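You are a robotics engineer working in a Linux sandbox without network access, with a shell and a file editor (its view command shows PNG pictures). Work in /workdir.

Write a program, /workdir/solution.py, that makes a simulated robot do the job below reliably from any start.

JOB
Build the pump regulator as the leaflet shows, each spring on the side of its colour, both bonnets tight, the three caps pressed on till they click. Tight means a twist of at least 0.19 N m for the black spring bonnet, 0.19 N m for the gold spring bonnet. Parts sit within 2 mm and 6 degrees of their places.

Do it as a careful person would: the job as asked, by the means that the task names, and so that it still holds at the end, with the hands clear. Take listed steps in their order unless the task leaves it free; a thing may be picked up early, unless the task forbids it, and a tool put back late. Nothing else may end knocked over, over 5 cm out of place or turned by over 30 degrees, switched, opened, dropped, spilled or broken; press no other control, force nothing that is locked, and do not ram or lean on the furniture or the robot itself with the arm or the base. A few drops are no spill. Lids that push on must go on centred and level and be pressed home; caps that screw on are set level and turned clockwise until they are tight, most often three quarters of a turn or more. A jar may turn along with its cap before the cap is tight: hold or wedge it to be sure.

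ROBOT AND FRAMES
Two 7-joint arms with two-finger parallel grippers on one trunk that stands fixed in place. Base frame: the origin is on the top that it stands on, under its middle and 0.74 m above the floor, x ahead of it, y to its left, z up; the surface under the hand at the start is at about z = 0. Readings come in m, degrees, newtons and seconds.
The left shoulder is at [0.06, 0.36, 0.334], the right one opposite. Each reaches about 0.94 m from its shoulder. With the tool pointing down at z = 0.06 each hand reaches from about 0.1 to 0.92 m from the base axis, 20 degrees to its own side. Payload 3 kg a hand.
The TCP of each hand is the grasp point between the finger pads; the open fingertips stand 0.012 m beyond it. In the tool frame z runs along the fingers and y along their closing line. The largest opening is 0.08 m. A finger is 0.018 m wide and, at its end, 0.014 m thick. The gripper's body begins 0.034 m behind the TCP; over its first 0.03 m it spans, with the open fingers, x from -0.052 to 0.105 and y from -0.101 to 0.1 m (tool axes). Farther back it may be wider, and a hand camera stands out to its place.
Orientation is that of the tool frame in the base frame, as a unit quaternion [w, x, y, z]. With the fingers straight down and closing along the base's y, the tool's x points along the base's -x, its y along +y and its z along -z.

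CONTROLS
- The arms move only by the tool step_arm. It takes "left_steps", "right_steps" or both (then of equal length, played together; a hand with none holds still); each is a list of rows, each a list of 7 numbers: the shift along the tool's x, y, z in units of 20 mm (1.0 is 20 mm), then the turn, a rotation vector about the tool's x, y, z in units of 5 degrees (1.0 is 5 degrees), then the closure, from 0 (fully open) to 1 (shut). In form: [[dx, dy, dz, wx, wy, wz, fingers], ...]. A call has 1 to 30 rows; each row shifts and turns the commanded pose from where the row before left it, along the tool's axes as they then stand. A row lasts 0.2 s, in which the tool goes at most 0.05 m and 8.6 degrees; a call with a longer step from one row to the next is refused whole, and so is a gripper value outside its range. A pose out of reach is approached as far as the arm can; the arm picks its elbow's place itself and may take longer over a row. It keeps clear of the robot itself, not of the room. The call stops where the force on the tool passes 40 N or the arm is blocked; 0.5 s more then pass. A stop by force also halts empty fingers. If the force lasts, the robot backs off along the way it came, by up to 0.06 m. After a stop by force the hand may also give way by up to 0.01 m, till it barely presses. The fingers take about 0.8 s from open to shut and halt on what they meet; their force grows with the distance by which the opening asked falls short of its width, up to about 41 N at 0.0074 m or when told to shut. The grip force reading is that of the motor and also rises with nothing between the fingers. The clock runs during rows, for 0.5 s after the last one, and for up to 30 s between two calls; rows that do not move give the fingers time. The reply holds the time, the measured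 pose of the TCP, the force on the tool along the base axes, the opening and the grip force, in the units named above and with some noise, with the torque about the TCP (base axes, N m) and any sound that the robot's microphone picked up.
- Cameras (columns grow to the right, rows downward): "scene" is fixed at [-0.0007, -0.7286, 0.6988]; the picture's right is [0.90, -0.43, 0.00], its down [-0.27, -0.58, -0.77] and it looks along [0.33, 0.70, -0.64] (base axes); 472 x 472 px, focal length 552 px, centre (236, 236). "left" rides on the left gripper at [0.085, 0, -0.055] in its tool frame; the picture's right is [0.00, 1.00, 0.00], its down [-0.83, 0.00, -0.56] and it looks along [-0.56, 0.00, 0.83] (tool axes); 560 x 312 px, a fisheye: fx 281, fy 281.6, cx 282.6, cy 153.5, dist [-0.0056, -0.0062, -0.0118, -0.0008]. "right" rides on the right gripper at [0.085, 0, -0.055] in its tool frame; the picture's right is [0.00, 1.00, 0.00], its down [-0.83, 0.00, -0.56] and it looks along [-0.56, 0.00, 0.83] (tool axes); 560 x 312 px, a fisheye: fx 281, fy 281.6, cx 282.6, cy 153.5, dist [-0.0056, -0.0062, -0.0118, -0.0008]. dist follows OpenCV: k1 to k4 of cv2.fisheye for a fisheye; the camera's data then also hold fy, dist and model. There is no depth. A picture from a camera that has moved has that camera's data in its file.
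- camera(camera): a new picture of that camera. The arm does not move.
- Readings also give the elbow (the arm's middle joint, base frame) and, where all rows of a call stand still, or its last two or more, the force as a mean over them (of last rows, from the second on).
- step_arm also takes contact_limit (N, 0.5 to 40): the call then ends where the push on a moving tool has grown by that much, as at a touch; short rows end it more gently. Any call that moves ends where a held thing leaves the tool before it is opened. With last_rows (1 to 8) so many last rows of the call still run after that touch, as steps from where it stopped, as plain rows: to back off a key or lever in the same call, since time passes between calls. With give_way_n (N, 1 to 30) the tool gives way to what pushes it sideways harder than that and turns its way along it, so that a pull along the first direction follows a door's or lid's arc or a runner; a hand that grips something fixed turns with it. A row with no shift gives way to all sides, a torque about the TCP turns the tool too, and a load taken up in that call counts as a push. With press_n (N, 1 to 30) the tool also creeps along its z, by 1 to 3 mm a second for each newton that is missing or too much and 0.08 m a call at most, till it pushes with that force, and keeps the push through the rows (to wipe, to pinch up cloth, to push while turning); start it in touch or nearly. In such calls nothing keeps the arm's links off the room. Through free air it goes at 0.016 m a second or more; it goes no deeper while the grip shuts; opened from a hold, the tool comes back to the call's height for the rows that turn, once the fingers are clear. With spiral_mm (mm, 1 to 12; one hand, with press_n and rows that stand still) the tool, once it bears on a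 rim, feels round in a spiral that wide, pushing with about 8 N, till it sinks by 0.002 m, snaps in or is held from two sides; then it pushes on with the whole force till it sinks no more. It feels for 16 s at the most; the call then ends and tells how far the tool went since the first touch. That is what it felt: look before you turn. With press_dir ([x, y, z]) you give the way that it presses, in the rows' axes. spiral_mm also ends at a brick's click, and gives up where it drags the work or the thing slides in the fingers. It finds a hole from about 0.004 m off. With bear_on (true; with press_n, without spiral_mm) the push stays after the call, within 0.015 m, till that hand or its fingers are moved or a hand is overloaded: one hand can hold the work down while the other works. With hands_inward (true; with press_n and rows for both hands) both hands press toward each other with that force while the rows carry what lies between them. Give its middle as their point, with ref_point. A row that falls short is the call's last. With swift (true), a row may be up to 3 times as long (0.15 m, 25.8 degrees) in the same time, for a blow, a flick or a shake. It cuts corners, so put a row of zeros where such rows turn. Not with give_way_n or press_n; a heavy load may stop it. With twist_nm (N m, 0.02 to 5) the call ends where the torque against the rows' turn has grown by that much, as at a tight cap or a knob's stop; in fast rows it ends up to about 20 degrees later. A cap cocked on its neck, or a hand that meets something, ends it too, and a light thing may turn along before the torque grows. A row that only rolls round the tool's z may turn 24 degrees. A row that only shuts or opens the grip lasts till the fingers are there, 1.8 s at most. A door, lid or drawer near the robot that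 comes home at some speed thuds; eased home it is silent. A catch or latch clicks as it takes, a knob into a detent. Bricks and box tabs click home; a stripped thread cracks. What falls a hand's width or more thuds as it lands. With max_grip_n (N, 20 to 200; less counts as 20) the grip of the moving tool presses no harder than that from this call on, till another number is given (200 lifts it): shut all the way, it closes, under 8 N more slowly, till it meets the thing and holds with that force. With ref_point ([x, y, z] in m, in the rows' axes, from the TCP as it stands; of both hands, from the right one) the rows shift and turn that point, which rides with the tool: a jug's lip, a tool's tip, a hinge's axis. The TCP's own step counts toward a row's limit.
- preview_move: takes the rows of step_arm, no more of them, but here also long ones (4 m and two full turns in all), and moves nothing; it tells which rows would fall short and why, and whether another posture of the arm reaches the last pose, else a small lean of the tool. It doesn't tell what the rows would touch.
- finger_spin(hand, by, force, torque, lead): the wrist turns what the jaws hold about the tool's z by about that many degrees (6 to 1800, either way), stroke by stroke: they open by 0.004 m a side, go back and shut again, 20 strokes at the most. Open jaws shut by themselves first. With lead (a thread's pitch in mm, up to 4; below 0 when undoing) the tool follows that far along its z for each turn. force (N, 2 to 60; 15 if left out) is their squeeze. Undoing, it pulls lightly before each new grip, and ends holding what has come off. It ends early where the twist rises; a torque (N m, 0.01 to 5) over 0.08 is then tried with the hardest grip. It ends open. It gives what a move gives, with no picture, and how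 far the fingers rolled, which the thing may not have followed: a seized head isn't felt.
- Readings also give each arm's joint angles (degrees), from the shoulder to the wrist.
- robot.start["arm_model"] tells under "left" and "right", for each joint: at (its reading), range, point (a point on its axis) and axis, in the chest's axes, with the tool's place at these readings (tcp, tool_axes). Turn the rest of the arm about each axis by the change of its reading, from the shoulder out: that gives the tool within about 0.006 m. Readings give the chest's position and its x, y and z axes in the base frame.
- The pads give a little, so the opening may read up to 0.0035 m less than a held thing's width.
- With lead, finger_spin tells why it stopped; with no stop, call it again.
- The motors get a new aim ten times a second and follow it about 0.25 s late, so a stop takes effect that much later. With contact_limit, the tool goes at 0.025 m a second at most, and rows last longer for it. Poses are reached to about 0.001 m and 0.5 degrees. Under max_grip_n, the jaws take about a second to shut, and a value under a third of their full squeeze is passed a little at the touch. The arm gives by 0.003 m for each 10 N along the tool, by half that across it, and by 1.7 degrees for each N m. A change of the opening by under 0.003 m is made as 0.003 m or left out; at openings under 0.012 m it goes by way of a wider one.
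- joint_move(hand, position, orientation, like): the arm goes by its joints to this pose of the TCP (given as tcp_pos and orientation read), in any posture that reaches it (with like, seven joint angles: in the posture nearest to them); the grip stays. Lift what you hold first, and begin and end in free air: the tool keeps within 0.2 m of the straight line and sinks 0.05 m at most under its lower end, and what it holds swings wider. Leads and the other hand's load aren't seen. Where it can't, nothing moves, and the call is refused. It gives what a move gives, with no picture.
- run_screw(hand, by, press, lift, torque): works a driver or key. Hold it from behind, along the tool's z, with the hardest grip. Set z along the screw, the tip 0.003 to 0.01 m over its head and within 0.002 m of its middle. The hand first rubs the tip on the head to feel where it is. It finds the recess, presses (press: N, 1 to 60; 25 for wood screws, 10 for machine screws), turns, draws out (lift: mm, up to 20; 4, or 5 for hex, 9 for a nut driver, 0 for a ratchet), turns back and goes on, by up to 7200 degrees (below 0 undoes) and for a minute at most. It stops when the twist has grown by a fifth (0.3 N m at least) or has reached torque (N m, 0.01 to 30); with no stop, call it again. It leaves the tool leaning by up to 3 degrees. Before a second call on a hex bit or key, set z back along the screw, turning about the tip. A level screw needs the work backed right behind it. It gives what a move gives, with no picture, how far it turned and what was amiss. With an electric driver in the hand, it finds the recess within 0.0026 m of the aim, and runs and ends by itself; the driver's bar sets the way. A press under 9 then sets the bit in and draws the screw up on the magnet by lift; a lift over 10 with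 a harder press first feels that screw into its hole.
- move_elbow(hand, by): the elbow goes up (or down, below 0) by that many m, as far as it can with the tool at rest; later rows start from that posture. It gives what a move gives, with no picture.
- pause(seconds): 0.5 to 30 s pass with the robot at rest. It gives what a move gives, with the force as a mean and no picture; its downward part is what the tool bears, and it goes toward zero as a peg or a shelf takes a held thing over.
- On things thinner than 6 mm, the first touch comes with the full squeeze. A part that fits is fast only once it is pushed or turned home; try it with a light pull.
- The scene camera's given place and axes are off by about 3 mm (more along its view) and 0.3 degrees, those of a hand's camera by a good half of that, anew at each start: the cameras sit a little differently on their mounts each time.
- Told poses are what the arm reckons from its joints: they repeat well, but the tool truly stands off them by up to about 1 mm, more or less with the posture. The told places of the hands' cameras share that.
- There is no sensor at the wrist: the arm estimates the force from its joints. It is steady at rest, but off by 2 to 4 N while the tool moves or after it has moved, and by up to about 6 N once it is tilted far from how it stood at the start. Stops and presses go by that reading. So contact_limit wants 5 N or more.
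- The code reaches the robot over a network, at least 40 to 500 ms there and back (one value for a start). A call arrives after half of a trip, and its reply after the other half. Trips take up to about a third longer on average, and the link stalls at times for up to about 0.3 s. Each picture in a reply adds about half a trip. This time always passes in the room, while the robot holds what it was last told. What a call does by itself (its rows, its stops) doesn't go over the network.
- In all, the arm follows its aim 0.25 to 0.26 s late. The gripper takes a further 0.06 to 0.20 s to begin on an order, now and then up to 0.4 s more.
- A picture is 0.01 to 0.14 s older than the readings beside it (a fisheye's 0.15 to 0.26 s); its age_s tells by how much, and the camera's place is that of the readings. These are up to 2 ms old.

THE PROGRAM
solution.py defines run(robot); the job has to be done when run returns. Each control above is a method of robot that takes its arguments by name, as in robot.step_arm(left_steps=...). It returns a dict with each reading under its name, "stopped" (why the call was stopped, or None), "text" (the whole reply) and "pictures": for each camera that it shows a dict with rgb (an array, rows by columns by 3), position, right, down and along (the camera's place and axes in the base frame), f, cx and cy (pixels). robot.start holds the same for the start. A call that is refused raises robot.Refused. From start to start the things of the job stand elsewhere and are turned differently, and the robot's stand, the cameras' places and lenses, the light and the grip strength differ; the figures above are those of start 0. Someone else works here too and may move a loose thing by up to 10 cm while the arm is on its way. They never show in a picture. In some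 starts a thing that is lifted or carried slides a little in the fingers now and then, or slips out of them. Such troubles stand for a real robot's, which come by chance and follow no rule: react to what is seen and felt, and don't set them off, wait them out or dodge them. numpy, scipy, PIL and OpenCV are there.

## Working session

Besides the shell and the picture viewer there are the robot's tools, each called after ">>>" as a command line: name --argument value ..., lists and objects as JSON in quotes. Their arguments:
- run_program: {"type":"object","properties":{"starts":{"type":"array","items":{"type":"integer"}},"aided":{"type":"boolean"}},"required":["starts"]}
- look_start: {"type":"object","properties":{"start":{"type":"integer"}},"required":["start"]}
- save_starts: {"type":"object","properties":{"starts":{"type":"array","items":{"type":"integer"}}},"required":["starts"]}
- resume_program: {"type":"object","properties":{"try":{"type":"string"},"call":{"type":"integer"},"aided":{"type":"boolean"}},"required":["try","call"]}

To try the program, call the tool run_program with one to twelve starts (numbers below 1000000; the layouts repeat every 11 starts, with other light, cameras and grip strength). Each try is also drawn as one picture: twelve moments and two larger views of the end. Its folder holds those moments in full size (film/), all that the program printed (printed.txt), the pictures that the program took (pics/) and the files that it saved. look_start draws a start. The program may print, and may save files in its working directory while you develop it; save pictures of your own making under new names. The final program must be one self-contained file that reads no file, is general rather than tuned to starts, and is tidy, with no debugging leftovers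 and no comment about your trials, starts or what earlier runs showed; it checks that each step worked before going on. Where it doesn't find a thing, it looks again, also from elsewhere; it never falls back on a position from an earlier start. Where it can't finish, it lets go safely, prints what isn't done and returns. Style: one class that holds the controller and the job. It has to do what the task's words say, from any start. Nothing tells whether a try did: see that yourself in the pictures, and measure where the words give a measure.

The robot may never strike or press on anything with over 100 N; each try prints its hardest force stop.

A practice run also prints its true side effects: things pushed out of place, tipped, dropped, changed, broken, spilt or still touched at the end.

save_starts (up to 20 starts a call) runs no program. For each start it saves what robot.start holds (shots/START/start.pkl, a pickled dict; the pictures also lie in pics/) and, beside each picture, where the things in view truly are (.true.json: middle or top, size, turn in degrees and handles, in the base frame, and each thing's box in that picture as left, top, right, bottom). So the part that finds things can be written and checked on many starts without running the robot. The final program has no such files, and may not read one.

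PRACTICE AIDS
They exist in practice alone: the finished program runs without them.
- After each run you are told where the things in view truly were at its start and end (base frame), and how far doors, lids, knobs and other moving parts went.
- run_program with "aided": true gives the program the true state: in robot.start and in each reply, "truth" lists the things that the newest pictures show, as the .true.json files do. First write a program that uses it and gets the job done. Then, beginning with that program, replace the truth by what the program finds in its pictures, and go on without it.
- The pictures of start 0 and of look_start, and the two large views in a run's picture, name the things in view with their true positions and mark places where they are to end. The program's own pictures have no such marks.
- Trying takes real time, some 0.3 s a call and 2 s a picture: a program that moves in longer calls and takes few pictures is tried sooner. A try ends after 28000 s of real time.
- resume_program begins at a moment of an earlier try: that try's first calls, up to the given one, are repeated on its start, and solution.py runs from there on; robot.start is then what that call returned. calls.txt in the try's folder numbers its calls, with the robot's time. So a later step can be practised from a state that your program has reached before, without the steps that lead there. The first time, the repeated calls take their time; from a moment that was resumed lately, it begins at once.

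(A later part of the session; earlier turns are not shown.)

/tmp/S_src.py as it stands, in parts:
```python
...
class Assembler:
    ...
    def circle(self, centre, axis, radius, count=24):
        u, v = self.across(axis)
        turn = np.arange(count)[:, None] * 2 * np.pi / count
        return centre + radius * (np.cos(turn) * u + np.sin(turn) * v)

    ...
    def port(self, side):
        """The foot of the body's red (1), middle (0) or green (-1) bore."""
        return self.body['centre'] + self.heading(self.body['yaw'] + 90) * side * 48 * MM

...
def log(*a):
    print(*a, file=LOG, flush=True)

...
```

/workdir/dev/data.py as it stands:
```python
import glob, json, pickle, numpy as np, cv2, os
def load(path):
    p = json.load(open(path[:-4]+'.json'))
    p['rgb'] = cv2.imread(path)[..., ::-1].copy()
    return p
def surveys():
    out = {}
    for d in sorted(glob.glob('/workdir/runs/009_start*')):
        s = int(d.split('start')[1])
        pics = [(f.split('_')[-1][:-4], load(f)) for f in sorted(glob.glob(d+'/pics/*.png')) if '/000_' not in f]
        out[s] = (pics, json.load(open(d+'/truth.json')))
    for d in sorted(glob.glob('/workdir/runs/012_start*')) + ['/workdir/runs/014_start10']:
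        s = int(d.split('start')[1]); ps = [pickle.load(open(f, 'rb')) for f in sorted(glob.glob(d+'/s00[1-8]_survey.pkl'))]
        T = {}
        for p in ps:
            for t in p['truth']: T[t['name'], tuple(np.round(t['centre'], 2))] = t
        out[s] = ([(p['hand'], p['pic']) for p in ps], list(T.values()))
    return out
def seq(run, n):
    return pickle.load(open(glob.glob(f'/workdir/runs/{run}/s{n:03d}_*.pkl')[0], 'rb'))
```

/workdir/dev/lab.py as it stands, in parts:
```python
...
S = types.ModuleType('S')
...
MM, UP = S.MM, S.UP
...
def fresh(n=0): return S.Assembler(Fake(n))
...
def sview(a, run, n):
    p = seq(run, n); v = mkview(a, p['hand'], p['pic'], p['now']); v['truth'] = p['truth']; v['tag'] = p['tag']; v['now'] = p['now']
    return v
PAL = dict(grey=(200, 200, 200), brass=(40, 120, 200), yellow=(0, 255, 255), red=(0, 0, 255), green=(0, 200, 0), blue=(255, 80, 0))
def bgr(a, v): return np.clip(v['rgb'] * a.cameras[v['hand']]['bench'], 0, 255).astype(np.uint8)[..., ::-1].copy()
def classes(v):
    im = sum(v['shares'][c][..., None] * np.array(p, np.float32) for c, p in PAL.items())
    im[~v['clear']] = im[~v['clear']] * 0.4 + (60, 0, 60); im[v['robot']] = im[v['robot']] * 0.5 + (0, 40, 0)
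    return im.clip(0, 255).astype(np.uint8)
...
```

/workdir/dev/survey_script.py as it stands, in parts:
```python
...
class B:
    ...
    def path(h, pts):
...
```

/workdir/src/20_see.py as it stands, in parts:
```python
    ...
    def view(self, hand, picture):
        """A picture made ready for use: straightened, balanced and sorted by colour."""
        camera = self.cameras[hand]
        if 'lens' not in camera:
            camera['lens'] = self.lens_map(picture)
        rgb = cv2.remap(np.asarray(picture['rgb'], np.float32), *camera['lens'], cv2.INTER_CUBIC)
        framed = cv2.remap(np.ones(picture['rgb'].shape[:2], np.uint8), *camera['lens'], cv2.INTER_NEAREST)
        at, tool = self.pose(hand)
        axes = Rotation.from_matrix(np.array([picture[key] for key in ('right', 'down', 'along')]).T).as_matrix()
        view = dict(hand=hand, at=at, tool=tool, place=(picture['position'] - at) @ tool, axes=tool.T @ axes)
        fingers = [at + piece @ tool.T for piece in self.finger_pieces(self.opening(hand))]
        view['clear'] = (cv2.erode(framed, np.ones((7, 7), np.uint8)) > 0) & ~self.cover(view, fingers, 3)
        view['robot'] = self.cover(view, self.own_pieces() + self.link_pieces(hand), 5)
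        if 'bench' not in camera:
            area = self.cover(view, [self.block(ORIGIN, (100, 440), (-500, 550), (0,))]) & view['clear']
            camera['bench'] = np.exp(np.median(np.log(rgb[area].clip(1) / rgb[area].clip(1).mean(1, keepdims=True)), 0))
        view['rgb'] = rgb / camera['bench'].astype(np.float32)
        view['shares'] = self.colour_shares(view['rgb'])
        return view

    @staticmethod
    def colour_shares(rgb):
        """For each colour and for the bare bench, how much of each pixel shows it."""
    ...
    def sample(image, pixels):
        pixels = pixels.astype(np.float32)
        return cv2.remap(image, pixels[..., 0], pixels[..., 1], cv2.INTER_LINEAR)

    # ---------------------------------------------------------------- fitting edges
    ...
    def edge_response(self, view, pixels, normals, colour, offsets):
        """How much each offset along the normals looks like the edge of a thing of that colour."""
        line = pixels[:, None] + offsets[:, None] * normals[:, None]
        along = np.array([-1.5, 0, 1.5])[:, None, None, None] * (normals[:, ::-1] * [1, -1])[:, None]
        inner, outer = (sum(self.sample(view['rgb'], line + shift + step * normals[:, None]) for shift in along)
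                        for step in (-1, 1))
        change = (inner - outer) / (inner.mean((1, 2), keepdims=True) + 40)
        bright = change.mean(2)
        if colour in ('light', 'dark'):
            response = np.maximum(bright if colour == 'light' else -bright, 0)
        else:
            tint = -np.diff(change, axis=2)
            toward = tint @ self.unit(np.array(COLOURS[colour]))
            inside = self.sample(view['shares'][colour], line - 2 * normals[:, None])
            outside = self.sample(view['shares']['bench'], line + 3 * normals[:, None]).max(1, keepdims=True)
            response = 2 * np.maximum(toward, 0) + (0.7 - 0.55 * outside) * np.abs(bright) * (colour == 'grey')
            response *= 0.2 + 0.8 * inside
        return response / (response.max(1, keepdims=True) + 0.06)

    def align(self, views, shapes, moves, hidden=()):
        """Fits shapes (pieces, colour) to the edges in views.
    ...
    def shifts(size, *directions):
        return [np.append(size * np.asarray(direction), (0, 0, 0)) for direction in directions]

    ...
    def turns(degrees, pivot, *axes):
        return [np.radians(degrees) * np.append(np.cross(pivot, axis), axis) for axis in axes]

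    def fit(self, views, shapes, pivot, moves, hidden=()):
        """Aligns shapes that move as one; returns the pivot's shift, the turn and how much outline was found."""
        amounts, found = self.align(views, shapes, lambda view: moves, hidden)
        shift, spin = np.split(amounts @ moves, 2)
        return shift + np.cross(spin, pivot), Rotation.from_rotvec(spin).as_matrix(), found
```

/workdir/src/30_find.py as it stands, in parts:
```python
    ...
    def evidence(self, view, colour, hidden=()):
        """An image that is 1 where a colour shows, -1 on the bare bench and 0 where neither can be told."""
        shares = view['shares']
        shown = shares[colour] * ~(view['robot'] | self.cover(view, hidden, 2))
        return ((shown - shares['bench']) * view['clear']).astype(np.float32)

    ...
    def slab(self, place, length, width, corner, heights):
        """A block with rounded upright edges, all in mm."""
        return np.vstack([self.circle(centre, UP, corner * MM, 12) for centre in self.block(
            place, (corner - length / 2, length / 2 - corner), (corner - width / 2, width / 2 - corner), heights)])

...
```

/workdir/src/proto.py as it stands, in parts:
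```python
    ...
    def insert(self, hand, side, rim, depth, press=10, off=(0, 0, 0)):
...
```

>>> run_program --starts '[25,26,27,28,29,30,31,32,33,34,35]' --aided true

```text
start 25: the program ran to its end; ended at 167 s after 118 calls; force stops 0; side effects: none; picture: runs/018_start25/film.png
truly, at the start (base frame, m): pressure spool middle [0.259, -0.068, 0.033], turned -85.0 degrees; red regulator spring middle [0.41, -0.045, 0.018], turned 111.0 degrees; spring guide middle [0.323, -0.289, 0.011], turned 54.0 degrees; flow spool middle [0.296, 0.258, 0.027], turned 115.0 degrees; spring guide middle [0.478, 0.278, 0.011], turned 43.0 degrees; black spring bonnet middle [0.401, -0.235, 0.017], turned -135.0 degrees; red tamper cap middle [0.368, 0.311, 0.009], turned 65.0 degrees; gold spring bonnet middle [0.094, 0.179, 0.019], turned -101.0 degrees; regulator leaflet middle [0.56, 0.028, 0.133], turned -91.0 degrees; left spool carrier middle [0.263, -0.118, 0.009], turned -85.0 degrees
truly, at the end (base frame, m): pressure spool middle [0.259, -0.068, 0.033], turned -85.0 degrees; spring seat middle [0.228, 0.122, 0.008], turned -83.0 degrees; red regulator spring middle [0.41, -0.045, 0.018], turned 111.0 degrees; spring guide middle [0.323, -0.289, 0.011], turned 54.0 degrees; flow spool middle [0.296, 0.258, 0.027], turned 115.0 degrees; spring guide middle [0.478, 0.278, 0.011], turned 43.0 degrees; black spring bonnet middle [0.401, -0.235, 0.017], turned -135.0 degrees; red tamper cap middle [0.368, 0.311, 0.009], turned 65.0 degrees; gold spring bonnet middle [0.094, 0.179, 0.019], turned -101.0 degrees; regulator leaflet middle [0.56, 0.028, 0.133], turned -91.0 degrees; left spool carrier middle [0.263, -0.118, 0.009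], turned -85.0 degrees; right spool carrier middle [0.23, 0.37, 0.009], turned -90.0 degrees; valve coil middle [0.363, -0.835, 0.022], turned -90.0 degrees; valve coil middle [0.363, -0.76, 0.022], turned -90.0 degrees; valve coil middle [0.363, -0.91, 0.022], turned -90.0 degrees

start 26: the program ran to its end; ended at 194 s after 118 calls; force stops 0; side effects: none; picture: runs/018_start26/film.png
truly, at the start (base frame, m): pressure spool middle [0.203, -0.002, 0.033], turned -90.0 degrees; spring seat middle [0.303, 0.368, 0.008], turned 18.0 degrees; red regulator spring middle [0.146, 0.07, 0.018], turned 13.0 degrees; spring guide middle [0.269, 0.166, 0.011], turned 136.0 degrees; flow spool middle [0.237, 0.241, 0.027], turned -42.0 degrees; spring seat middle [0.428, -0.083, 0.008], turned -8.0 degrees; green regulator spring middle [0.192, 0.132, 0.018], turned 108.0 degrees; spring guide middle [0.363, 0.429, 0.011], turned 151.0 degrees; damping jet middle [0.227, -0.154, 0.009], turned 170.0 degrees; black spring bonnet middle [0.34, -0.022, 0.017], turned -7.0 degrees; red tamper cap middle [0.307, 0.252, 0.009], turned -89.0 degrees; gold spring bonnet middle [0.158, 0.222, 0.019], turned 137.0 degrees; green tamper cap middle [0.212, 0.082, 0.009], turned -112.0 degrees; jet cap middle [0.139, -0.071, 0.012], turned 41.0 degrees; regulator leaflet middle [0.567, 0.161, 0.133], turned -90.0 degrees
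truly, at the end (base frame, m): spring seat middle [0.303, 0.368, 0.008], turned 18.0 degrees; spring guide middle [0.269, 0.166, 0.011], turned 136.0 degrees; flow spool middle [0.237, 0.241, 0.027], turned -42.0 degrees; spring seat middle [0.428, -0.083, 0.008], turned -8.0 degrees; spring guide middle [0.363, 0.429, 0.011], turned 151.0 degrees; black spring bonnet middle [0.34, -0.022, 0.017], turned -7.0 degrees; red tamper cap middle [0.307, 0.252, 0.009], turned -89.0 degrees; green tamper cap middle [0.212, 0.082, 0.009], turned -112.0 degrees; regulator leaflet middle [0.567, 0.161, 0.133], turned -90.0 degrees; left spool carrier middle [0.203, -0.052, 0.009], turned -90.0 degrees; right spool carrier middle [0.23, 0.37, 0.009], turned -90.0 degrees

start 27: the program ran to its end; ended at 196 s after 118 calls; force stops 0; side effects: none; picture: runs/018_start27/film.png
truly, at the start (base frame, m): pressure spool middle [0.098, -0.094, 0.033], turned -92.0 degrees; spring seat middle [0.212, 0.038, 0.008], turned 122.0 degrees; red regulator spring middle [0.208, 0.094, 0.018], turned -122.0 degrees; spring guide middle [0.246, -0.24, 0.011], turned -9.0 degrees; flow spool middle [0.434, 0.412, 0.027], turned -11.0 degrees; spring seat middle [0.02, -0.116, 0.008], turned -58.0 degrees; green regulator spring middle [0.052, 0.199, 0.018], turned 143.0 degrees; spring guide middle [0.129, 0.032, 0.011], turned 46.0 degrees; damping jet middle [0.068, 0.116, 0.009], turned 5.0 degrees; black spring bonnet middle [0.446, -0.382, 0.017], turned 49.0 degrees; red tamper cap middle [0.377, 0.358, 0.009], turned -30.0 degrees; gold spring bonnet middle [0.363, 0.21, 0.019], turned -112.0 degrees; green tamper cap middle [0.319, -0.093, 0.009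], turned -54.0 degrees; jet cap middle [0.389, 0.004, 0.012], turned -16.0 degrees; regulator leaflet middle [0.568, 0.018, 0.133], turned -89.0 degrees
truly, at the end (base frame, m): pressure spool middle [0.098, -0.094, 0.033], turned -92.0 degrees; spring seat middle [0.212, 0.038, 0.008], turned 122.0 degrees; red regulator spring middle [0.208, 0.094, 0.018], turned -122.0 degrees; spring guide middle [0.246, -0.24, 0.011], turned -9.0 degrees; flow spool middle [0.434, 0.412, 0.027], turned -11.0 degrees; spring seat middle [0.02, -0.116, 0.008], turned -58.0 degrees; green regulator spring middle [0.052, 0.199, 0.018], turned 143.0 degrees; spring guide middle [0.129, 0.032, 0.011], turned 46.0 degrees; damping jet middle [0.068, 0.116, 0.009], turned 5.0 degrees; black spring bonnet middle [0.446, -0.382, 0.017], turned 49.0 degrees; red tamper cap middle [0.377, 0.358, 0.009], turned -30.0 degrees; gold spring bonnet middle [0.363, 0.21, 0.019], turned -112.0 degrees; green tamper cap middle [0.319, -0.093, 0.009], turned -54.0 degrees; jet cap middle [0.389, 0.004, 0.012], turned -16.0 degrees; regulator leaflet middle [0.568, 0.018, 0.133], turned -89.0 degrees; right spool carrier middle [0.23, 0.27, 0.009], turned -90.0 degrees

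start 28: the program ran to its end; ended at 175 s after 118 calls; force stops 0; side effects: none; picture: runs/018_start28/film.png
truly, at the start (base frame, m): pressure spool middle [0.245, -0.032, 0.033], turned -94.0 degrees; spring seat middle [0.245, 0.04, 0.008], turned 128.0 degrees; red regulator spring middle [0.473, -0.225, 0.018], turned -39.0 degrees; spring guide middle [0.296, -0.159, 0.011], turned -157.0 degrees; flow spool middle [0.222, 0.106, 0.027], turned -44.0 degrees; spring seat middle [0.186, -0.046, 0.008], turned -168.0 degrees; green regulator spring middle [0.426, 0.322, 0.018], turned 107.0 degrees; spring guide middle [0.291, 0.502, 0.011], turned -124.0 degrees; damping jet middle [0.241, 0.15, 0.009], turned 180.0 degrees; black spring bonnet middle [0.338, -0.091, 0.017], turned 161.0 degrees; red tamper cap middle [0.407, 0.48, 0.009], turned -161.0 degrees; gold spring bonnet middle [0.4, 0.098, 0.019], turned 67.0 degrees; green tamper cap middle [0.106, 0.007, 0.009], turned 166.0 degrees; jet cap middle [0.206, -0.247, 0.012], turned 58.0 degrees; regulator leaflet middle [0.571, 0.184, 0.133], turned -91.0 degrees; right spool carrier middle [0.23, 0.37, 0.009], turned -90.0 degrees
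truly, at the end (base frame, m): pressure spool middle [0.245, -0.032, 0.033], turned -94.0 degrees; spring seat middle [0.245, 0.04, 0.008], turned 128.0 degrees; red regulator spring middle [0.473, -0.225, 0.018], turned -39.0 degrees; spring guide middle [0.296, -0.159, 0.011], turned -157.0 degrees; flow spool middle [0.222, 0.106, 0.027], turned -44.0 degrees; green regulator spring middle [0.426, 0.322, 0.018], turned 107.0 degrees; spring guide middle [0.291, 0.502, 0.011], turned -124.0 degrees; damping jet middle [0.241, 0.15, 0.009], turned 180.0 degrees; black spring bonnet middle [0.338, -0.091, 0.017], turned 161.0 degrees; red tamper cap middle [0.407, 0.48, 0.009], turned -161.0 degrees; gold spring bonnet middle [0.4, 0.098, 0.019], turned 67.0 degrees; green tamper cap middle [0.106, 0.007, 0.009], turned 166.0 degrees; regulator leaflet middle [0.571, 0.184, 0.133], turned -91.0 degrees; left spool carrier middle [0.241, -0.081, 0.009], turned -94.0 degrees; right spool carrier middle [0.23, 0.37, 0.009], turned -90.0 degrees

start 29: the program ran to its end; ended at 160 s after 118 calls; force stops 0; side effects: none; picture: runs/018_start29/film.png
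truly, at the start (base frame, m): pressure spool middle [0.209, -0.016, 0.033], turned -86.0 degrees; spring seat middle [0.419, 0.396, 0.008], turned -8.0 degrees; red regulator spring middle [0.428, 0.023, 0.018], turned 9.0 degrees; spring guide middle [0.312, -0.173, 0.011], turned 123.0 degrees; flow spool middle [0.383, 0.268, 0.027], turned 20.0 degrees; spring seat middle [0.242, 0.085, 0.008], turned -138.0 degrees; green regulator spring middle [0.261, 0.174, 0.018], turned 70.0 degrees; spring guide middle [0.183, 0.05, 0.011], turned -18.0 degrees; damping jet middle [0.315, 0.008, 0.009], turned 29.0 degrees; black spring bonnet middle [0.133, -0.067, 0.017], turned 66.0 degrees; red tamper cap middle [0.401, 0.345, 0.009], turned 13.0 degrees; gold spring bonnet middle [0.087, 0.155, 0.019], turned 158.0 degrees; green tamper cap middle [0.411, 0.154, 0.009], turned 113.0 degrees; regulator leaflet middle [0.574, 0.056, 0.133], turned -88.0 degrees
truly, at the end (base frame, m): spring seat middle [0.419, 0.396, 0.008], turned -8.0 degrees; red regulator spring middle [0.428, 0.023, 0.018], turned 9.0 degrees; spring guide middle [0.312, -0.173, 0.011], turned 123.0 degrees; flow spool middle [0.383, 0.268, 0.027], turned 20.0 degrees; spring seat middle [0.242, 0.085, 0.008], turned -138.0 degrees; green regulator spring middle [0.261, 0.174, 0.018], turned 70.0 degrees; damping jet middle [0.315, 0.008, 0.009], turned 29.0 degrees; black spring bonnet middle [0.133, -0.067, 0.017], turned 66.0 degrees; red tamper cap middle [0.401, 0.345, 0.009], turned 13.0 degrees; gold spring bonnet middle [0.087, 0.155, 0.019], turned 158.0 degrees; left spool carrier middle [0.213, -0.066, 0.009], turned -86.0 degrees; regulator leaflet middle [0.574, 0.056, 0.133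], turned -88.0 degrees; right spool carrier middle [0.23, 0.37, 0.009], turned -90.0 degrees

start 30: the program ran to its end; ended at 202 s after 118 calls; force stops 0; side effects: none; picture: runs/018_start30/film.png
truly, at the start (base frame, m): pressure spool middle [0.225, -0.211, 0.033], turned -83.0 degrees; spring seat middle [0.376, 0.257, 0.008], turned 117.0 degrees; red regulator spring middle [0.345, -0.161, 0.018], turned 70.0 degrees; spring guide middle [0.357, -0.355, 0.011], turned 172.0 degrees; flow spool middle [0.316, 0.276, 0.027], turned -5.0 degrees; spring seat middle [0.399, 0.053, 0.008], turned 66.0 degrees; green regulator spring middle [0.335, 0.159, 0.018], turned 35.0 degrees; spring guide middle [0.168, 0.147, 0.011], turned 124.0 degrees; damping jet middle [0.209, 0.107, 0.009], turned -105.0 degrees; black spring bonnet middle [0.399, 0.134, 0.017], turned -104.0 degrees; red tamper cap middle [0.229, 0.147, 0.009], turned -116.0 degrees; gold spring bonnet middle [0.237, 0.007, 0.019], turned -105.0 degrees; green tamper cap middle [0.376, -0.245, 0.009], turned -94.0 degrees; jet cap middle [0.171, -0.02, 0.012], turned 14.0 degrees; regulator leaflet middle [0.567, 0.135, 0.133], turned -94.0 degrees
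truly, at the end (base frame, m): pressure spool middle [0.225, -0.211, 0.033], turned -83.0 degrees; spring seat middle [0.376, 0.257, 0.008], turned 117.0 degrees; red regulator spring middle [0.345, -0.161, 0.018], turned 70.0 degrees; spring guide middle [0.357, -0.355, 0.011], turned 172.0 degrees; flow spool middle [0.316, 0.276, 0.027], turned -5.0 degrees; green regulator spring middle [0.335, 0.159, 0.018], turned 35.0 degrees; spring guide middle [0.168, 0.147, 0.011], turned 124.0 degrees; damping jet middle [0.209, 0.107, 0.009], turned -105.0 degrees; black spring bonnet middle [0.399, 0.134, 0.017], turned -104.0 degrees; red tamper cap middle [0.229, 0.147, 0.009], turned -116.0 degrees; gold spring bonnet middle [0.237, 0.007, 0.019], turned -105.0 degrees; green tamper cap middle [0.376, -0.245, 0.009], turned -94.0 degrees; jet cap middle [0.171, -0.02, 0.012], turned 14.0 degrees; regulator leaflet middle [0.567, 0.135, 0.133], turned -94.0 degrees; right spool carrier middle [0.23, 0.27, 0.009], turned -90.0 degrees; left spool carrier middle [0.231, -0.261, 0.009], turned -83.0 degrees

start 31: the program did not end by itself; ended at 182 s after 117 calls; force stops 0; side effects: none; picture: runs/018_start31/film.png
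truly, at the start (base frame, m): pressure spool middle [0.173, -0.227, 0.033], turned -76.0 degrees; spring seat middle [0.114, 0.199, 0.008], turned -68.0 degrees; red regulator spring middle [0.159, -0.062, 0.018], turned -148.0 degrees; spring guide middle [0.13, -0.151, 0.011], turned 72.0 degrees; flow spool middle [0.379, 0.071, 0.027], turned 73.0 degrees; spring seat middle [0.277, -0.261, 0.008], turned 24.0 degrees; green regulator spring middle [0.252, 0.025, 0.018], turned 27.0 degrees; spring guide middle [0.309, 0.058, 0.011], turned -119.0 degrees; damping jet middle [0.379, -0.05, 0.009], turned -115.0 degrees; black spring bonnet middle [0.452, -0.343, 0.017], turned 59.0 degrees; red tamper cap middle [0.161, 0.177, 0.009], turned 148.0 degrees; gold spring bonnet middle [0.424, 0.233, 0.019], turned 97.0 degrees; green tamper cap middle [0.113, -0.081, 0.009], turned 158.0 degrees; jet cap middle [0.421, 0.029, 0.012], turned -164.0 degrees; regulator leaflet middle [0.574, -0.039, 0.133], turned -88.0 degrees; left spool carrier middle [0.185, -0.275, 0.009], turned -76.0 degrees
truly, at the end (base frame, m): pressure spool middle [0.173, -0.227, 0.033], turned -76.0 degrees; spring seat middle [0.114, 0.199, 0.008], turned -68.0 degrees; red regulator spring middle [0.159, -0.062, 0.018], turned -148.0 degrees; spring guide middle [0.13, -0.151, 0.011], turned 72.0 degrees; flow spool middle [0.379, 0.071, 0.027], turned 73.0 degrees; spring seat middle [0.277, -0.261, 0.008], turned 24.0 degrees; green regulator spring middle [0.252, 0.025, 0.018], turned 27.0 degrees; spring guide middle [0.309, 0.058, 0.011], turned -119.0 degrees; black spring bonnet middle [0.452, -0.343, 0.017], turned 59.0 degrees; gold spring bonnet middle [0.424, 0.233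, 0.019], turned 97.0 degrees; green tamper cap middle [0.113, -0.081, 0.009], turned 158.0 degrees; jet cap middle [0.421, 0.029, 0.012], turned -164.0 degrees; regulator leaflet middle [0.574, -0.039, 0.133], turned -88.0 degrees; left spool carrier middle [0.185, -0.275, 0.009], turned -76.0 degrees; right spool carrier middle [0.23, 0.17, 0.009], turned -90.0 degrees; valve coil middle [0.364, -0.96, 0.022], turned -90.0 degrees

start 32: the program ran to its end; ended at 184 s after 118 calls; force stops 0; side effects: none; picture: runs/018_start32/film.png
truly, at the start (base frame, m): pressure spool middle [0.249, 0.015, 0.033], turned -104.0 degrees; red regulator spring middle [0.335, -0.071, 0.018], turned -73.0 degrees; spring guide middle [0.192, 0.12, 0.011], turned -51.0 degrees; flow spool middle [0.296, 0.329, 0.027], turned 151.0 degrees; spring seat middle [0.345, -0.357, 0.008], turned 9.0 degrees; green regulator spring middle [0.279, 0.476, 0.018], turned -141.0 degrees; spring guide middle [0.38, 0.091, 0.011], turned 5.0 degrees; damping jet middle [0.15, 0.236, 0.009], turned -158.0 degrees; black spring bonnet middle [0.39, -0.034, 0.017], turned -83.0 degrees; red tamper cap middle [0.11, 0.207, 0.009], turned -79.0 degrees; gold spring bonnet middle [0.358, 0.425, 0.019], turned 152.0 degrees; green tamper cap middle [0.375, -0.163, 0.009], turned 2.0 degrees; jet cap middle [0.394, 0.222, 0.012], turned -16.0 degrees; regulator leaflet middle [0.577, 0.132, 0.133], turned -91.0 degrees; right spool carrier middle [0.23, 0.32, 0.009], turned -90.0 degrees; left spool carrier middle [0.236, -0.033, 0.009], turned -104.0 degrees
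truly, at the end (base frame, m): pressure spool middle [0.249, 0.015, 0.033], turned -104.0 degrees; red regulator spring middle [0.335, -0.071, 0.018], turned -73.0 degrees; spring guide middle [0.192, 0.12, 0.011], turned -51.0 degrees; flow spool middle [0.296, 0.329, 0.027], turned 151.0 degrees; green regulator spring middle [0.279, 0.476, 0.018], turned -141.0 degrees; damping jet middle [0.15, 0.236, 0.009], turned -158.0 degrees; black spring bonnet middle [0.39, -0.034, 0.017], turned -83.0 degrees; red tamper cap middle [0.11, 0.207, 0.009], turned -79.0 degrees; gold spring bonnet middle [0.358, 0.425, 0.019], turned 152.0 degrees; green tamper cap middle [0.375, -0.163, 0.009], turned 2.0 degrees; jet cap middle [0.394, 0.222, 0.012], turned -16.0 degrees; left spool carrier middle [0.236, -0.033, 0.009], turned -104.0 degrees; regulator leaflet middle [0.577, 0.132, 0.133], turned -91.0 degrees; right spool carrier middle [0.23, 0.32, 0.009], turned -90.0 degrees

start 33: the program did not end by itself; ended at 151 s after 114 calls; force stops 0; side effects: none; picture: runs/018_start33/film.png
truly, at the start (base frame, m): pressure spool middle [0.358, -0.251, 0.033], turned -116.0 degrees; spring seat middle [0.068, -0.114, 0.008], turned -164.0 degrees; red regulator spring middle [0.407, -0.116, 0.018], turned -119.0 degrees; spring guide middle [0.38, -0.009, 0.011], turned 116.0 degrees; spring seat middle [0.384, -0.433, 0.008], turned -42.0 degrees; green regulator spring middle [0.345, 0.261, 0.018], turned -58.0 degrees; spring guide middle [0.511, 0.268, 0.011], turned -91.0 degrees; black spring bonnet middle [0.281, -0.265, 0.018], turned -162.0 degrees; red tamper cap middle [0.283, 0.082, 0.009], turned 28.0 degrees; gold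 spring bonnet middle [0.208, 0.021, 0.019], turned 168.0 degrees; green tamper cap middle [0.257, -0.073, 0.009], turned -119.0 degrees; jet cap middle [0.304, 0.132, 0.012], turned 30.0 degrees; left spool carrier middle [0.336, -0.295, 0.009], turned -116.0 degrees; regulator leaflet middle [0.578, -0.131, 0.133], turned -92.0 degrees
truly, at the end (base frame, m): pressure spool middle [0.358, -0.251, 0.033], turned -116.0 degrees; spring seat middle [0.068, -0.114, 0.008], turned -164.0 degrees; red regulator spring middle [0.407, -0.116, 0.018], turned -119.0 degrees; spring seat middle [0.384, -0.433, 0.008], turned -42.0 degrees; green regulator spring middle [0.345, 0.261, 0.018], turned -58.0 degrees; spring guide middle [0.511, 0.268, 0.011], turned -91.0 degrees; black spring bonnet middle [0.281, -0.265, 0.018], turned -162.0 degrees; red tamper cap middle [0.283, 0.082, 0.009], turned 28.0 degrees; gold spring bonnet middle [0.208, 0.021, 0.019], turned 168.0 degrees; green tamper cap middle [0.257, -0.073, 0.009], turned -119.0 degrees; jet cap middle [0.304, 0.132, 0.012], turned 30.0 degrees; left spool carrier middle [0.336, -0.295, 0.009], turned -116.0 degrees; regulator leaflet middle [0.578, -0.131, 0.133], turned -92.0 degrees; right spool carrier middle [0.23, 0.17, 0.009], turned -90.0 degrees; valve coil middle [0.364, -0.96, 0.022], turned -90.0 degrees

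start 34: the program ran to its end; ended at 157 s after 118 calls; force stops 0; side effects: none; picture: runs/018_start34/film.png
truly, at the start (base frame, m): pressure spool middle [0.254, -0.275, 0.033], turned -102.0 degrees; red regulator spring middle [0.09, -0.102, 0.018], turned -136.0 degrees; flow spool middle [0.385, -0.065, 0.027], turned 112.0 degrees; spring seat middle [0.371, -0.368, 0.008], turned 28.0 degrees; green regulator spring middle [0.311, 0.34, 0.018], turned -76.0 degrees; spring guide middle [0.249, -0.165, 0.011], turned -31.0 degrees; damping jet middle [0.222, -0.125, 0.009], turned -103.0 degrees; black spring bonnet middle [0.485, -0.312, 0.017], turned -33.0 degrees; red tamper cap middle [0.093, 0.165, 0.009], turned 47.0 degrees; gold spring bonnet middle [0.245, -0.017, 0.019], turned 78.0 degrees; green tamper cap middle [0.102, -0.209, 0.009], turned 111.0 degrees; jet cap middle [0.165, 0.067, 0.012], turned -22.0 degrees; regulator leaflet middle [0.534, -0.001, 0.133], turned -92.0 degrees
truly, at the end (base frame, m): pressure spool middle [0.254, -0.275, 0.033], turned -102.0 degrees; red regulator spring middle [0.09, -0.102, 0.018], turned -136.0 degrees; flow spool middle [0.385, -0.065, 0.027], turned 112.0 degrees; spring seat middle [0.371, -0.368, 0.008], turned 28.0 degrees; green regulator spring middle [0.311, 0.34, 0.018], turned -76.0 degrees; spring guide middle [0.249, -0.165, 0.011], turned -31.0 degrees; damping jet middle [0.222, -0.125, 0.009], turned -103.0 degrees; black spring bonnet middle [0.485, -0.312, 0.017], turned -33.0 degrees; red tamper cap middle [0.093, 0.165, 0.009], turned 47.0 degrees; gold spring bonnet middle [0.245, -0.017, 0.019], turned 78.0 degrees; green tamper cap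 middle [0.102, -0.209, 0.009], turned 111.0 degrees; jet cap middle [0.165, 0.067, 0.012], turned -22.0 degrees; regulator leaflet middle [0.534, -0.001, 0.133], turned -92.0 degrees; right spool carrier middle [0.23, 0.17, 0.009], turned -90.0 degrees; left spool carrier middle [0.243, -0.324, 0.009], turned -102.0 degrees; valve coil middle [0.363, -0.96, 0.022], turned -90.0 degrees

start 35: the program ran to its end; ended at 194 s after 118 calls; force stops 0; side effects: none; picture: runs/018_start35/film.png
truly, at the start (base frame, m): pressure spool middle [0.23, -0.06, 0.033], turned -90.0 degrees; spring seat middle [0.088, 0.141, 0.008], turned 130.0 degrees; red regulator spring middle [0.285, -0.186, 0.018], turned -39.0 degrees; spring guide middle [0.425, -0.199, 0.011], turned 77.0 degrees; flow spool middle [0.084, 0.208, 0.027], turned -162.0 degrees; spring seat middle [0.205, 0.194, 0.008], turned -112.0 degrees; green regulator spring middle [0.198, 0.535, 0.018], turned 116.0 degrees; spring guide middle [0.382, 0.195, 0.011], turned 126.0 degrees; damping jet middle [0.263, 0.042, 0.009], turned 145.0 degrees; black spring bonnet middle [0.328, -0.052, 0.017], turned -137.0 degrees; gold spring bonnet middle [0.411, 0.423, 0.019], turned -17.0 degrees; green tamper cap middle [0.256, 0.193, 0.009], turned 107.0 degrees; jet cap middle [0.133, 0.244, 0.012], turned -94.0 degrees; regulator leaflet middle [0.564, 0.136, 0.133], turned -92.0 degrees; right spool carrier middle [0.23, 0.37, 0.009], turned -90.0 degrees
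truly, at the end (base frame, m): spring guide middle [0.425, -0.199, 0.011], turned 77.0 degrees; spring seat middle [0.205, 0.194, 0.008], turned -112.0 degrees; green regulator spring middle [0.198, 0.535, 0.018], turned 116.0 degrees; damping jet middle [0.263, 0.042, 0.009], turned 145.0 degrees; black spring bonnet middle [0.328, -0.052, 0.017], turned -137.0 degrees; gold spring bonnet middle [0.411, 0.423, 0.019], turned -17.0 degrees; green tamper cap middle [0.256, 0.193, 0.009], turned 107.0 degrees; regulator leaflet middle [0.564, 0.136, 0.133], turned -92.0 degrees; right spool carrier middle [0.23, 0.37, 0.009], turned -90.0 degrees; left spool carrier middle [0.23, -0.11, 0.009], turned -90.0 degrees
```

```bash
cd /workdir; tail -n 4 runs/018_start31/printed.txt runs/018_start33/printed.txt | cut -c1-300; grep -h "False" runs/018_*/log.txt | awk '{$1=$1};1' | sed 's/\[0.3[12][0-9]* /[.32 /' | cut -c1-80 | sort | uniq -c | sort -rn | head -20; grep -h "preview" runs/018_*/log.txt | cut -c1-150 | head; grep -h travel runs/018_start25/log.txt | cut -c1-170
```

```text
==> runs/018_start31/printed.txt <==

==> runs/018_start33/printed.txt <==
travel right [ 0.15 -0.83  0.38] [-45.   0.   0.] top 0.38 miss 0.0018 None [-35.2, -18.2, -39.9, 126.2, -12.6, 68.4, -24.0]
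travel left [0.15 0.83 0.38] [45.  0.  0.] top 0.38 miss 0.002 None [-21.4, -23.8, -51.3, 126.1, -19.7, 70.5, -18.4]
travel right [ 0.39 -0.42  0.27] [-0.  0.  0.] top 0.381 miss 0.0017 None [-5.9, -34.6, -4.7, 161.1, -3.6, 53.4, -7.7]
travel right [ 0.33 -0.24  0.21] [-70.   0.   0.] top 0.271 miss 0.0006 None [0.8, -39.2, 28.9, 171.5, 25.2, 46.5, 76.4]
travel right [ 0.36 -0.12  0.27] [-0.  0.  0.] top 0.27 miss 0.001 None [14.8, -25.8, 24.2, 152.8, 13.0, 52.0, 28.5]
travel right [ 0.27 -0.13  0.21] [90.  0.  0.] top 0.269 miss 0.0007 None [39.0, -32.0, 10.4, 169.4, 8.0, 42.3, -48.1]
travel right [ 0.27 -0.13  0.21] [160.   0.   0.] top 0.21 miss 0.0006 None [51.7, -31.6, -5.1, 169.2, -3.7, 42.7, -110.0]
travel right [ 0.34 -0.12  0.27] [175.   0.   0.] top 0.27 miss 0.0002 None [52.5, -27.8, -12.1, 156.0, -7.2, 51.3, -129.1]
travel right [ 0.4  -0.42  0.27] [175.   0.   0.] top 0.27 miss 0.0004 None [26.8, -39.4, -37.5, 158.4, -27.3, 57.6, -163.4]
travel right [ 0.38 -0.4   0.21] [90.  0.  0.] top 0.27 miss 0.0007 None [10.8, -30.4, -20.8, 167.0, -15.5, 43.3, -86.1]
travel right [0.325  0.1303 0.135 ] [175.   0.   0.] top 0.21 miss 0.0027 None [55.7, 18.6, 5.8, 125.8, -3.5, 35.5, -111.0]
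travel right [0.325  0.1303 0.135 ] [90.  0.  0.] top 0.137 miss 0.0004 None [68.9, 18.9, -7.2, 125.9, 3.9, 35.4, -30.9]
travel right [0.3252 0.1783 0.15  ] [-0.  0.  0.] top 0.15 miss 0.0005 None [83.3, 24.4, -20.2, 115.8, 12.6, 42.0, 55.3]
travel right [0.3249 0.0823 0.15  ] [-0.  0.  0.] top 0.15 miss 0.0008 None [82.3, 12.2, -22.6, 134.6, 8.1, 34.1, 53.3]
travel right [0.325  0.1303 0.115 ] [-0.  0.  0.] top 0.15 miss 0.0012 None [82.8, 22.6, -20.8, 125.5, 14.1, 34.0, 51.8]
travel right [0.325  0.1303 0.135 ] [-0. 26.  0.] top 0.135 miss 0.0004 None [109.5, 23.9, -44.6, 132.4, -20.4, 21.7, 87.4]
travel right [ 0.15 -0.83  0.38] [-45.   0.   0.] top 0.38 miss 0.0035 None [5.6, -50.2, -66.0, 123.5, -44.5, 84.7, 0.5]
travel left [0.39 0.42 0.27] [-0.  0.  0.] top 0.381 miss 0.0014 None [5.7, -35.3, -16.8, 160.7, -11.9, 53.7, -0.9]
travel left [0.33 0.24 0.21] [70.  0.  0.] top 0.27 miss 0.0017 None [11.0, -36.5, 16.2, 172.0, 13.7, 44.1, 84.2]
travel left [0.36 0.12 0.27] [-0.  0.  0.] top 0.27 miss 0.0007 None [27.1, -24.2, 11.7, 152.9, 6.0, 51.2, 34.1]
travel left [0.27 0.13 0.21] [-90.   0.   0.] top 0.27 miss 0.0008 None [49.2, -31.7, -2.0, 169.5, -1.5, 42.4, -41.5]
travel left [0.27 0.13 0.21] [-160.    0.    0.] top 0.21 miss 0.0011 None [61.2, -32.4, -16.4, 169.3, -12.8, 42.6, -103.5]
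travel left [0.34 0.12 0.27] [-175.    0.    0.] top 0.27 miss 0.0007 None [63.3, -29.3, -23.0, 155.5, -14.3, 52.5, -123.7]
travel left [0.4  0.42 0.27] [-175.    0.    0.] top 0.27 miss 0.0021 None [36.5, -45.0, -46.6, 157.5, -35.6, 62.4, -156.4]
travel left [0.38 0.4  0.21] [-90.   0.   0.] top 0.27 miss 0.0007 None [19.7, -33.0, -31.7, 166.8, -23.6, 44.6, -80.2]
travel left [0.3171 0.1299 0.135 ] [-175.    0.    0.] top 0.211 miss 0.0008 None [65.0, -11.0, -26.2, 166.1, -11.9, 24.0, -125.1]
travel left [0.3171 0.1299 0.135 ] [-90.   0.   0.] top 0.135 miss 0.0009 None [55.6, -10.2, -15.5, 166.1, -7.1, 23.9, -43.1]
travel left [0.3174 0.1779 0.15  ] [-0.  0.  0.] top 0.15 miss 0.0005 None [36.1, -18.6, -1.1, 171.1, -0.8, 27.7, 35.8]
travel left [0.3168 0.0819 0.15  ] [-0.  0.  0.] top 0.15 miss 0.0006 None [41.1, -8.0, 6.7, 160.2, 1.7, 27.4, 46.6]
travel left [0.3171 0.1299 0.115 ] [-0.  0.  0.] top 0.15 miss 0.0003 None [38.3, -5.6, 3.8, 165.9, 1.1, 20.0, 40.8]
travel left [0.3171 0.1299 0.135 ] [-0. 26.  0.] top 0.135 miss 0.0005 None [-3.6, -13.5, 41.4, 167.7, -76.8, 7.3, 114.3]
```

```bash
cd /workdir && for s in 31 33; do tail -n 5 runs/018_start$s/log.txt | cut -c1-200; tail -n 3 runs/018_start$s/calls.txt; ls runs/018_start$s | grep -v pkl; cat runs/018_start$s/printed.txt; done; free -m; df -h /workdir | tail -1; du -sh runs
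```

```text
go left [ 0.3208 -0.0719  0.115 ] (0, 0) True
travel left [ 0.3208 -0.0719  0.115 ] [-0.  0.  0.] top 0.15 miss 0.0003 None [96.2, 18.2, -35.3, 136.0, 20.7, 30.6, 44.3]
  [pic 27 go t=176.7]
go left [ 0.3208 -0.0719  0.135 ] (0, 26) True
travel left [ 0.3208 -0.0719  0.135 ] [-0. 26.  0.] top 0.135 miss 0.0004 None [127.9, 24.2, -63.0, 144.0, -11.0, 14.7, 79.4]
115 177.9 s preview_move
116 180.1 s step_arm
117 181.6 s pause
calls.txt
film
film.png
log.txt
pics
printed.txt
solution.py
travel left [ 0.32   -0.1173  0.15  ] [-0.  0.  0.] top 0.15 miss 0.0007 None [84.5, 16.4, -22.9, 128.4, 10.8, 36.9, 54.1]
  [pic 26 go t=147.6]
go left [ 0.32   -0.0693  0.115 ] (0, 0) True
travel left [ 0.32   -0.0693  0.115 ] [-0.  0.  0.] top 0.15 miss 0.0016 None [82.2, 15.5, -22.3, 136.7, 11.5, 29.6, 50.3]
  [pic 27 go t=150.4]
112 149.3 s step_arm
113 150.4 s pause
114 150.5 s camera
calls.txt
film
film.png
log.txt
pics
printed.txt
solution.py
               total        used        free      shared  buff/cache   available
Mem:            3984         357        3589          13         257        3627
Swap:              0           0           0
/dev/vda        252G  2.2G   79G   3% /
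776M	runs
```

```bash
cd /workdir && python3 - <<'EOF'
p='/workdir/src/20_see.py'; s=open(p).read()
s=s.replace("rgb = cv2.remap(np.asarray(picture['rgb'], np.float32), *camera['lens'], cv2.INTER_CUBIC)","rgb = cv2.remap(np.asarray(picture['rgb'], np.uint8), *camera['lens'], cv2.INTER_CUBIC)")
s=s.replace("""            camera['bench'] = np.exp(np.median(np.log(rgb[area].clip(1) / rgb[area].clip(1).mean(1, keepdims=True)), 0))
        view['rgb'] = rgb / camera['bench'].astype(np.float32)
        view['shares'] = self.colour_shares(view['rgb'])
        return view
""","""            camera['bench'] = np.median(rgb[area] / (rgb[area].mean(1, keepdims=True) + 1), 0).astype(np.float32)
        shares = self.colour_shares(rgb / camera['bench'])
        return dict(view, rgb=rgb, shares={name: (255 * share).astype(np.uint8) for name, share in shares.items()})
""")
s=s.replace("""        pixels = pixels.astype(np.float32)
        return cv2.remap(image, pixels[..., 0], pixels[..., 1], cv2.INTER_LINEAR)
""","""        pixels = pixels.astype(np.float32)
        return cv2.remap(image, pixels[..., 0], pixels[..., 1], cv2.INTER_LINEAR).astype(np.float32)
""")
s=s.replace("""                        for step in (-1, 1))
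""","""                        / self.cameras[view['hand']]['bench'] for step in (-1, 1))
""")
s=s.replace("line - 2 * normals[:, None])\n","line - 2 * normals[:, None]) / 255\n").replace(".max(1, keepdims=True)\n            response = 2",".max(1, keepdims=True) / 255\n            response = 2")
open(p,'w').write(s)
p='/workdir/src/30_find.py'; s=open(p).read()
s=s.replace("return ((shown - shares['bench']) * view['clear']).astype(np.float32)","return (shown.astype(np.float32) - shares['bench']) * view['clear'] / 255")
open(p,'w').write(s)
p='/workdir/dev/lab.py'; s=open(p).read()
s=s.replace("np.clip(v['rgb'] * a.cameras[v['hand']]['bench'], 0, 255).astype(np.uint8)[..., ::-1].copy()","v['rgb'][..., ::-1].copy()").replace("np.array(p, np.float32) for","np.array(p, np.float32) / 255 for")
s+='''
def run18(s):
    a = fresh(s); vs = []; T = {}
    for n in range(1, 29):
        try: v = sview(a, f'018_start{s}', n)
        except Exception: break
        v['n'] = (n - 1) % 14; vs.append(v)
        for t in v['truth']: T[t['name'], tuple(np.round(t['centre'], 2))] = t
    y = [t for t in T.values() if t['name'] == 'right spool carrier'][0]['centre'][1] - 0.24
    return a, vs, list(T.values()), np.array([0.32, round(y, 2), 0])
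'''
open(p,'w').write(s)
EOF
cat > /tmp/t.py <<'EOF'
import sys; sys.path.insert(0,'/workdir/dev')
from lab import *
S.log=lambda *a: None
def shapes(a):
    disc=lambda side,z,r:[a.circle(a.port(side)+z*MM*UP,UP,r*MM,48)]
    return [(disc(0,68,6.7),'dark'),(disc(1,77,6.3),'dark'),(disc(-1,77,7.8),'dark'),(disc(1,78,12.8),'light'),(disc(-1,78,12.8),'light'),([a.slab(a.body,56,156,8,(68,))],'grey')]
def calib(a,views,hand):
    cam=a.cameras[hand]
    for size,deg in ((.004,.3),(.002,.6),(.001,.4),(.001,.4)):
        own=np.array(a.shifts(size,(1,0,0),(0,1,0))+a.turns(deg,a.body['centre'],UP))
        def moves(v): return np.vstack([own,a.shifts(-size,*v['tool'].T),a.turns(-deg,v['at'],*v['tool'].T)])
        am,found=a.align(views,shapes(a),moves)
        a.body=dict(centre=a.body['centre']+[*(size*am[:2]),0],yaw=a.body['yaw']+deg*am[2])
        cam['offset']=cam['offset']+size*am[3:6]; cam['turn']=Rotation.from_rotvec(np.radians(deg)*am[6:]).as_matrix()@cam['turn']
    return found
R=[]
for s in range(25,36):
    a,vs,T,c=run18(s)
    for hand in ('left','right'):
        V={v['n']:v for v in vs if v['hand']==hand}
        a.body=dict(centre=c+[.002,-.002,0],yaw=0.5); t=time.time()
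        f=calib(a,[V[k] for k in (2,5,8,9,10,11)],hand); cam=a.cameras[hand]
        line=[s,hand[0],np.round((a.body['centre']-c)[:2]*1000,1),round(a.body['yaw'],2),np.round(cam['offset']*1000,1),np.round(np.degrees(Rotation.from_matrix(cam['turn']).as_rotvec()),2),round(f,2),round(time.time()-t,1),'|']
        for k,side in ((8,0),(9,0),(10,1),(11,-1),(12,0),(13,0)):
            if k not in V: continue
            sh=shapes(a); sh=[sh[0]] if side==0 else [sh[1],sh[3]] if side==1 else [sh[2],sh[4]]
            d,_,q=a.fit([V[k]],sh,c,a.shifts(.002,(1,0,0),(0,1,0))); line+=[np.round(d[:2]*1000,1)]; R.append((k,*d[:2]*1000))
        print(*line)
R=np.array(R)
for k in range(8,14): print(k,R[R[:,0]==k,1:].mean(0),R[R[:,0]==k,1:].std(0))
EOF
python3 /tmp/t.py
```

```text
25 l [-0.1  0.3] -0.13 [ 2.   3.  -6.7] [-0.12  0.01 -0.  ] 0.77 0.5 | [-0.2  0.1] [-0.1 -0.2] [-0.  0.] [ 0. -0.] [ 0.3 -0.1] [-0.9  0.2]
25 r [0.3 0.3] -0.02 [-4.1  1.   0.9] [ 0.11 -0.03 -0.29] 0.77 0.5 | [-0.1 -0.1] [0.  0.2] [-0.2 -0. ] [ 0.2 -0.2] [ 0.  -0.2] [0.2 0.1]
26 l [-0.4  0.3] 0.12 [-2.3 -1.2  0.8] [-0.12 -0.14 -0.08] 0.77 0.5 | [-0.1 -0.1] [-0.2 -0.2] [ 0.  -0.1] [-0.1 -0. ] [ 0.1 -0. ] [-0.4 -0.1]
26 r [-1.   0.5] 0.11 [-1.5  1.3 -1. ] [-0.08 -0.14  0.03] 0.76 0.5 | [-0.3 -0. ] [ 0.1 -0.1] [-0.   0.1] [ 0. -0.] [ 0.1 -0.1] [ 0.  -0.1]
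27 l [ 0.  -0.5] -0.18 [-1.4  1.5 -2.6] [ 0.09 -0.13  0.07] 0.77 0.5 | [-0.1  0.1] [-0.1 -0.2] [ 0.1 -0. ] [-0.1 -0.1] [0.1 0.1] [-1.   0.1]
27 r [-0.2  0.5] -0.03 [-0.7  1.8 -0. ] [-0.1   0.06 -0.01] 0.77 0.5 | [-0.2  0.1] [-0.1  0.1] [-0.  -0.1] [-0.1 -0.1] [-0.1 -0.1] [-0.2 -0.3]
28 l [-0.3  0.4] 0.11 [-0.2  0.4 -1.5] [-0.14 -0.04 -0.35] 0.77 0.5 | [-0.2  0. ] [-0.1  0.1] [-0.1  0. ] [ 0.1 -0.2] [0.4 0.1] [-1.   0.2]
28 r [0.3 0. ] -0.03 [ 0.1 -0.7  0.5] [-0.09 -0.04  0.04] 0.75 0.5 | [-0.1  0.3] [-0.1  0.1] [-0.  -0.1] [-0.1 -0.1] [0.1 0.3] [-0.7  0.2]
29 l [0.6 0.5] -0.0 [-0.9  1.2 -3.5] [ 0.02 -0.21  0.17] 0.78 0.5 | [-0.1  0. ] [-0.  -0.1] [-0.1 -0.1] [-0.1 -0. ] [0.4 0.1] [-0.8 -0.1]
29 r [-0.4 -1. ] -0.01 [ 0.5  0.4 -1.6] [ 0.02 -0.08  0.11] 0.73 0.5 | [-0.  -0.1] [-0.1  0.5] [-0.1 -0.2] [ 0.  -0.1] [ 0.2 -0.2] [-0.1 -0.1]
30 l [-0.5  0.7] 0.29 [ 1.9 -0.8 -5.3] [ 0.1  -0.06 -0.01] 0.73 0.4 | [-0.2  0.1] [-0.1  0.3] [ 0.  -0.2] [0.1 0. ] [ 0.4 -0. ] [0.5 0. ]
30 r [-0.2  0.4] -0.05 [ 1.7 -0.6 -2.9] [-0.1   0.01 -0.04] 0.77 0.5 | [-0.1  0.1] [-0.1  0.2] [-0.1  0.1] [ 0.1 -0.3] [0.  0.2] [0.8 0.1]
31 l [-0.  -0.1] -0.12 [-2.2  0.5  0.3] [ 0.04 -0.06  0.01] 0.76 0.5 | [-0.2  0.1] [-0. -0.] [-0.  -0.1] [0.1 0.1] [0.2 0.2]
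31 r [ 0.4 -0.1] 0.15 [ 0.3 -0.6 -3. ] [-0.03 -0.3  -0.28] 0.76 0.4 | [-0.2  0.1] [0.  0.1] [-0.  0.] [-0.1 -0. ] [-0.  -0.1] [-0.7  0. ]
32 l [0.1 0.7] -0.05 [ 1.5 -0.9 -0.7] [-0.14 -0.1   0.01] 0.74 0.4 | [-0.3  0.1] [ 0.1 -0.1] [-0.1 -0.2] [-0.1 -0.2] [0.1 0. ] [-1.1 -0. ]
32 r [0.7 0.8] 0.17 [-1.2 -0.8  0.5] [ 0.   -0.25 -0.28] 0.75 0.4 | [-0.3  0. ] [0.1 0.1] [ 0.  -0.1] [-0.2 -0.1] [-0.2 -0. ] [-0.7 -0.2]
33 l [ 0.7 -0.4] 0.02 [ 1.5  0.2 -3.7] [ 0.1  -0.08 -0.07] 0.76 0.5 | [-0.4 -0. ] [0.  0.2] [-0.1 -0.2] [ 0.1 -0.1] [ 0.2 -0.1]
33 r [-0.4 -0.2] 0.08 [-1.   0.7 -0.2] [-0.03 -0.07 -0.1 ] 0.75 0.5 | [-0.2  0.3] [-0.1 -0.1] [-0.  -0.1] [ 0.1 -0. ] [ 0.1 -0.1] [-0.2 -0.1]
34 l [-0.2  1.1] 0.08 [ 1.9  0.4 -4.2] [-0.17 -0.07  0.12] 0.76 0.5 | [-0.   0.1] [-0.2 -0.2] [-0. -0.] [0.  0.1] [ 0.1 -0. ] [-0.9  0.3]
34 r [1.4 0.5] -0.07 [ 0.8 -0.3 -0.1] [-0.01 -0.06  0.13] 0.76 0.5 | [-0.2  0.2] [-0.1  0.1] [ 0.  -0.1] [-0.1 -0.1] [0.1 0.1] [-0.4  0.3]
35 l [-0.1 -1. ] -0.07 [ 2.3 -0.5 -5.6] [ 0.   -0.26  0.24] 0.76 0.5 | [-0.1  0.1] [-0.2 -0.3] [-0.2  0.2] [-0.   0.1] [0.4 0.4] [-0.8  0.1]
35 r [-0.4 -0.3] -0.04 [ 0.2 -0.2  0.9] [-0.14 -0.02 -0.09] 0.75 0.5 | [-0.2  0.3] [-0.1 -0. ] [-0.2 -0. ] [0.2 0.1] [-0.2 -0.1] [-0.6  0.2]
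8 [-0.18    0.0727] [0.0843 0.1001]
9 [-0.0613  0.0235] [0.0835 0.1855]
10 [-0.0562 -0.0505] [0.0696 0.1054]
11 [ 0.0116 -0.0652] [0.0974 0.0968]
12 [0.1193 0.0122] [0.1693 0.1532]
13 [-0.4488  0.0467] [0.507  0.1496]
```

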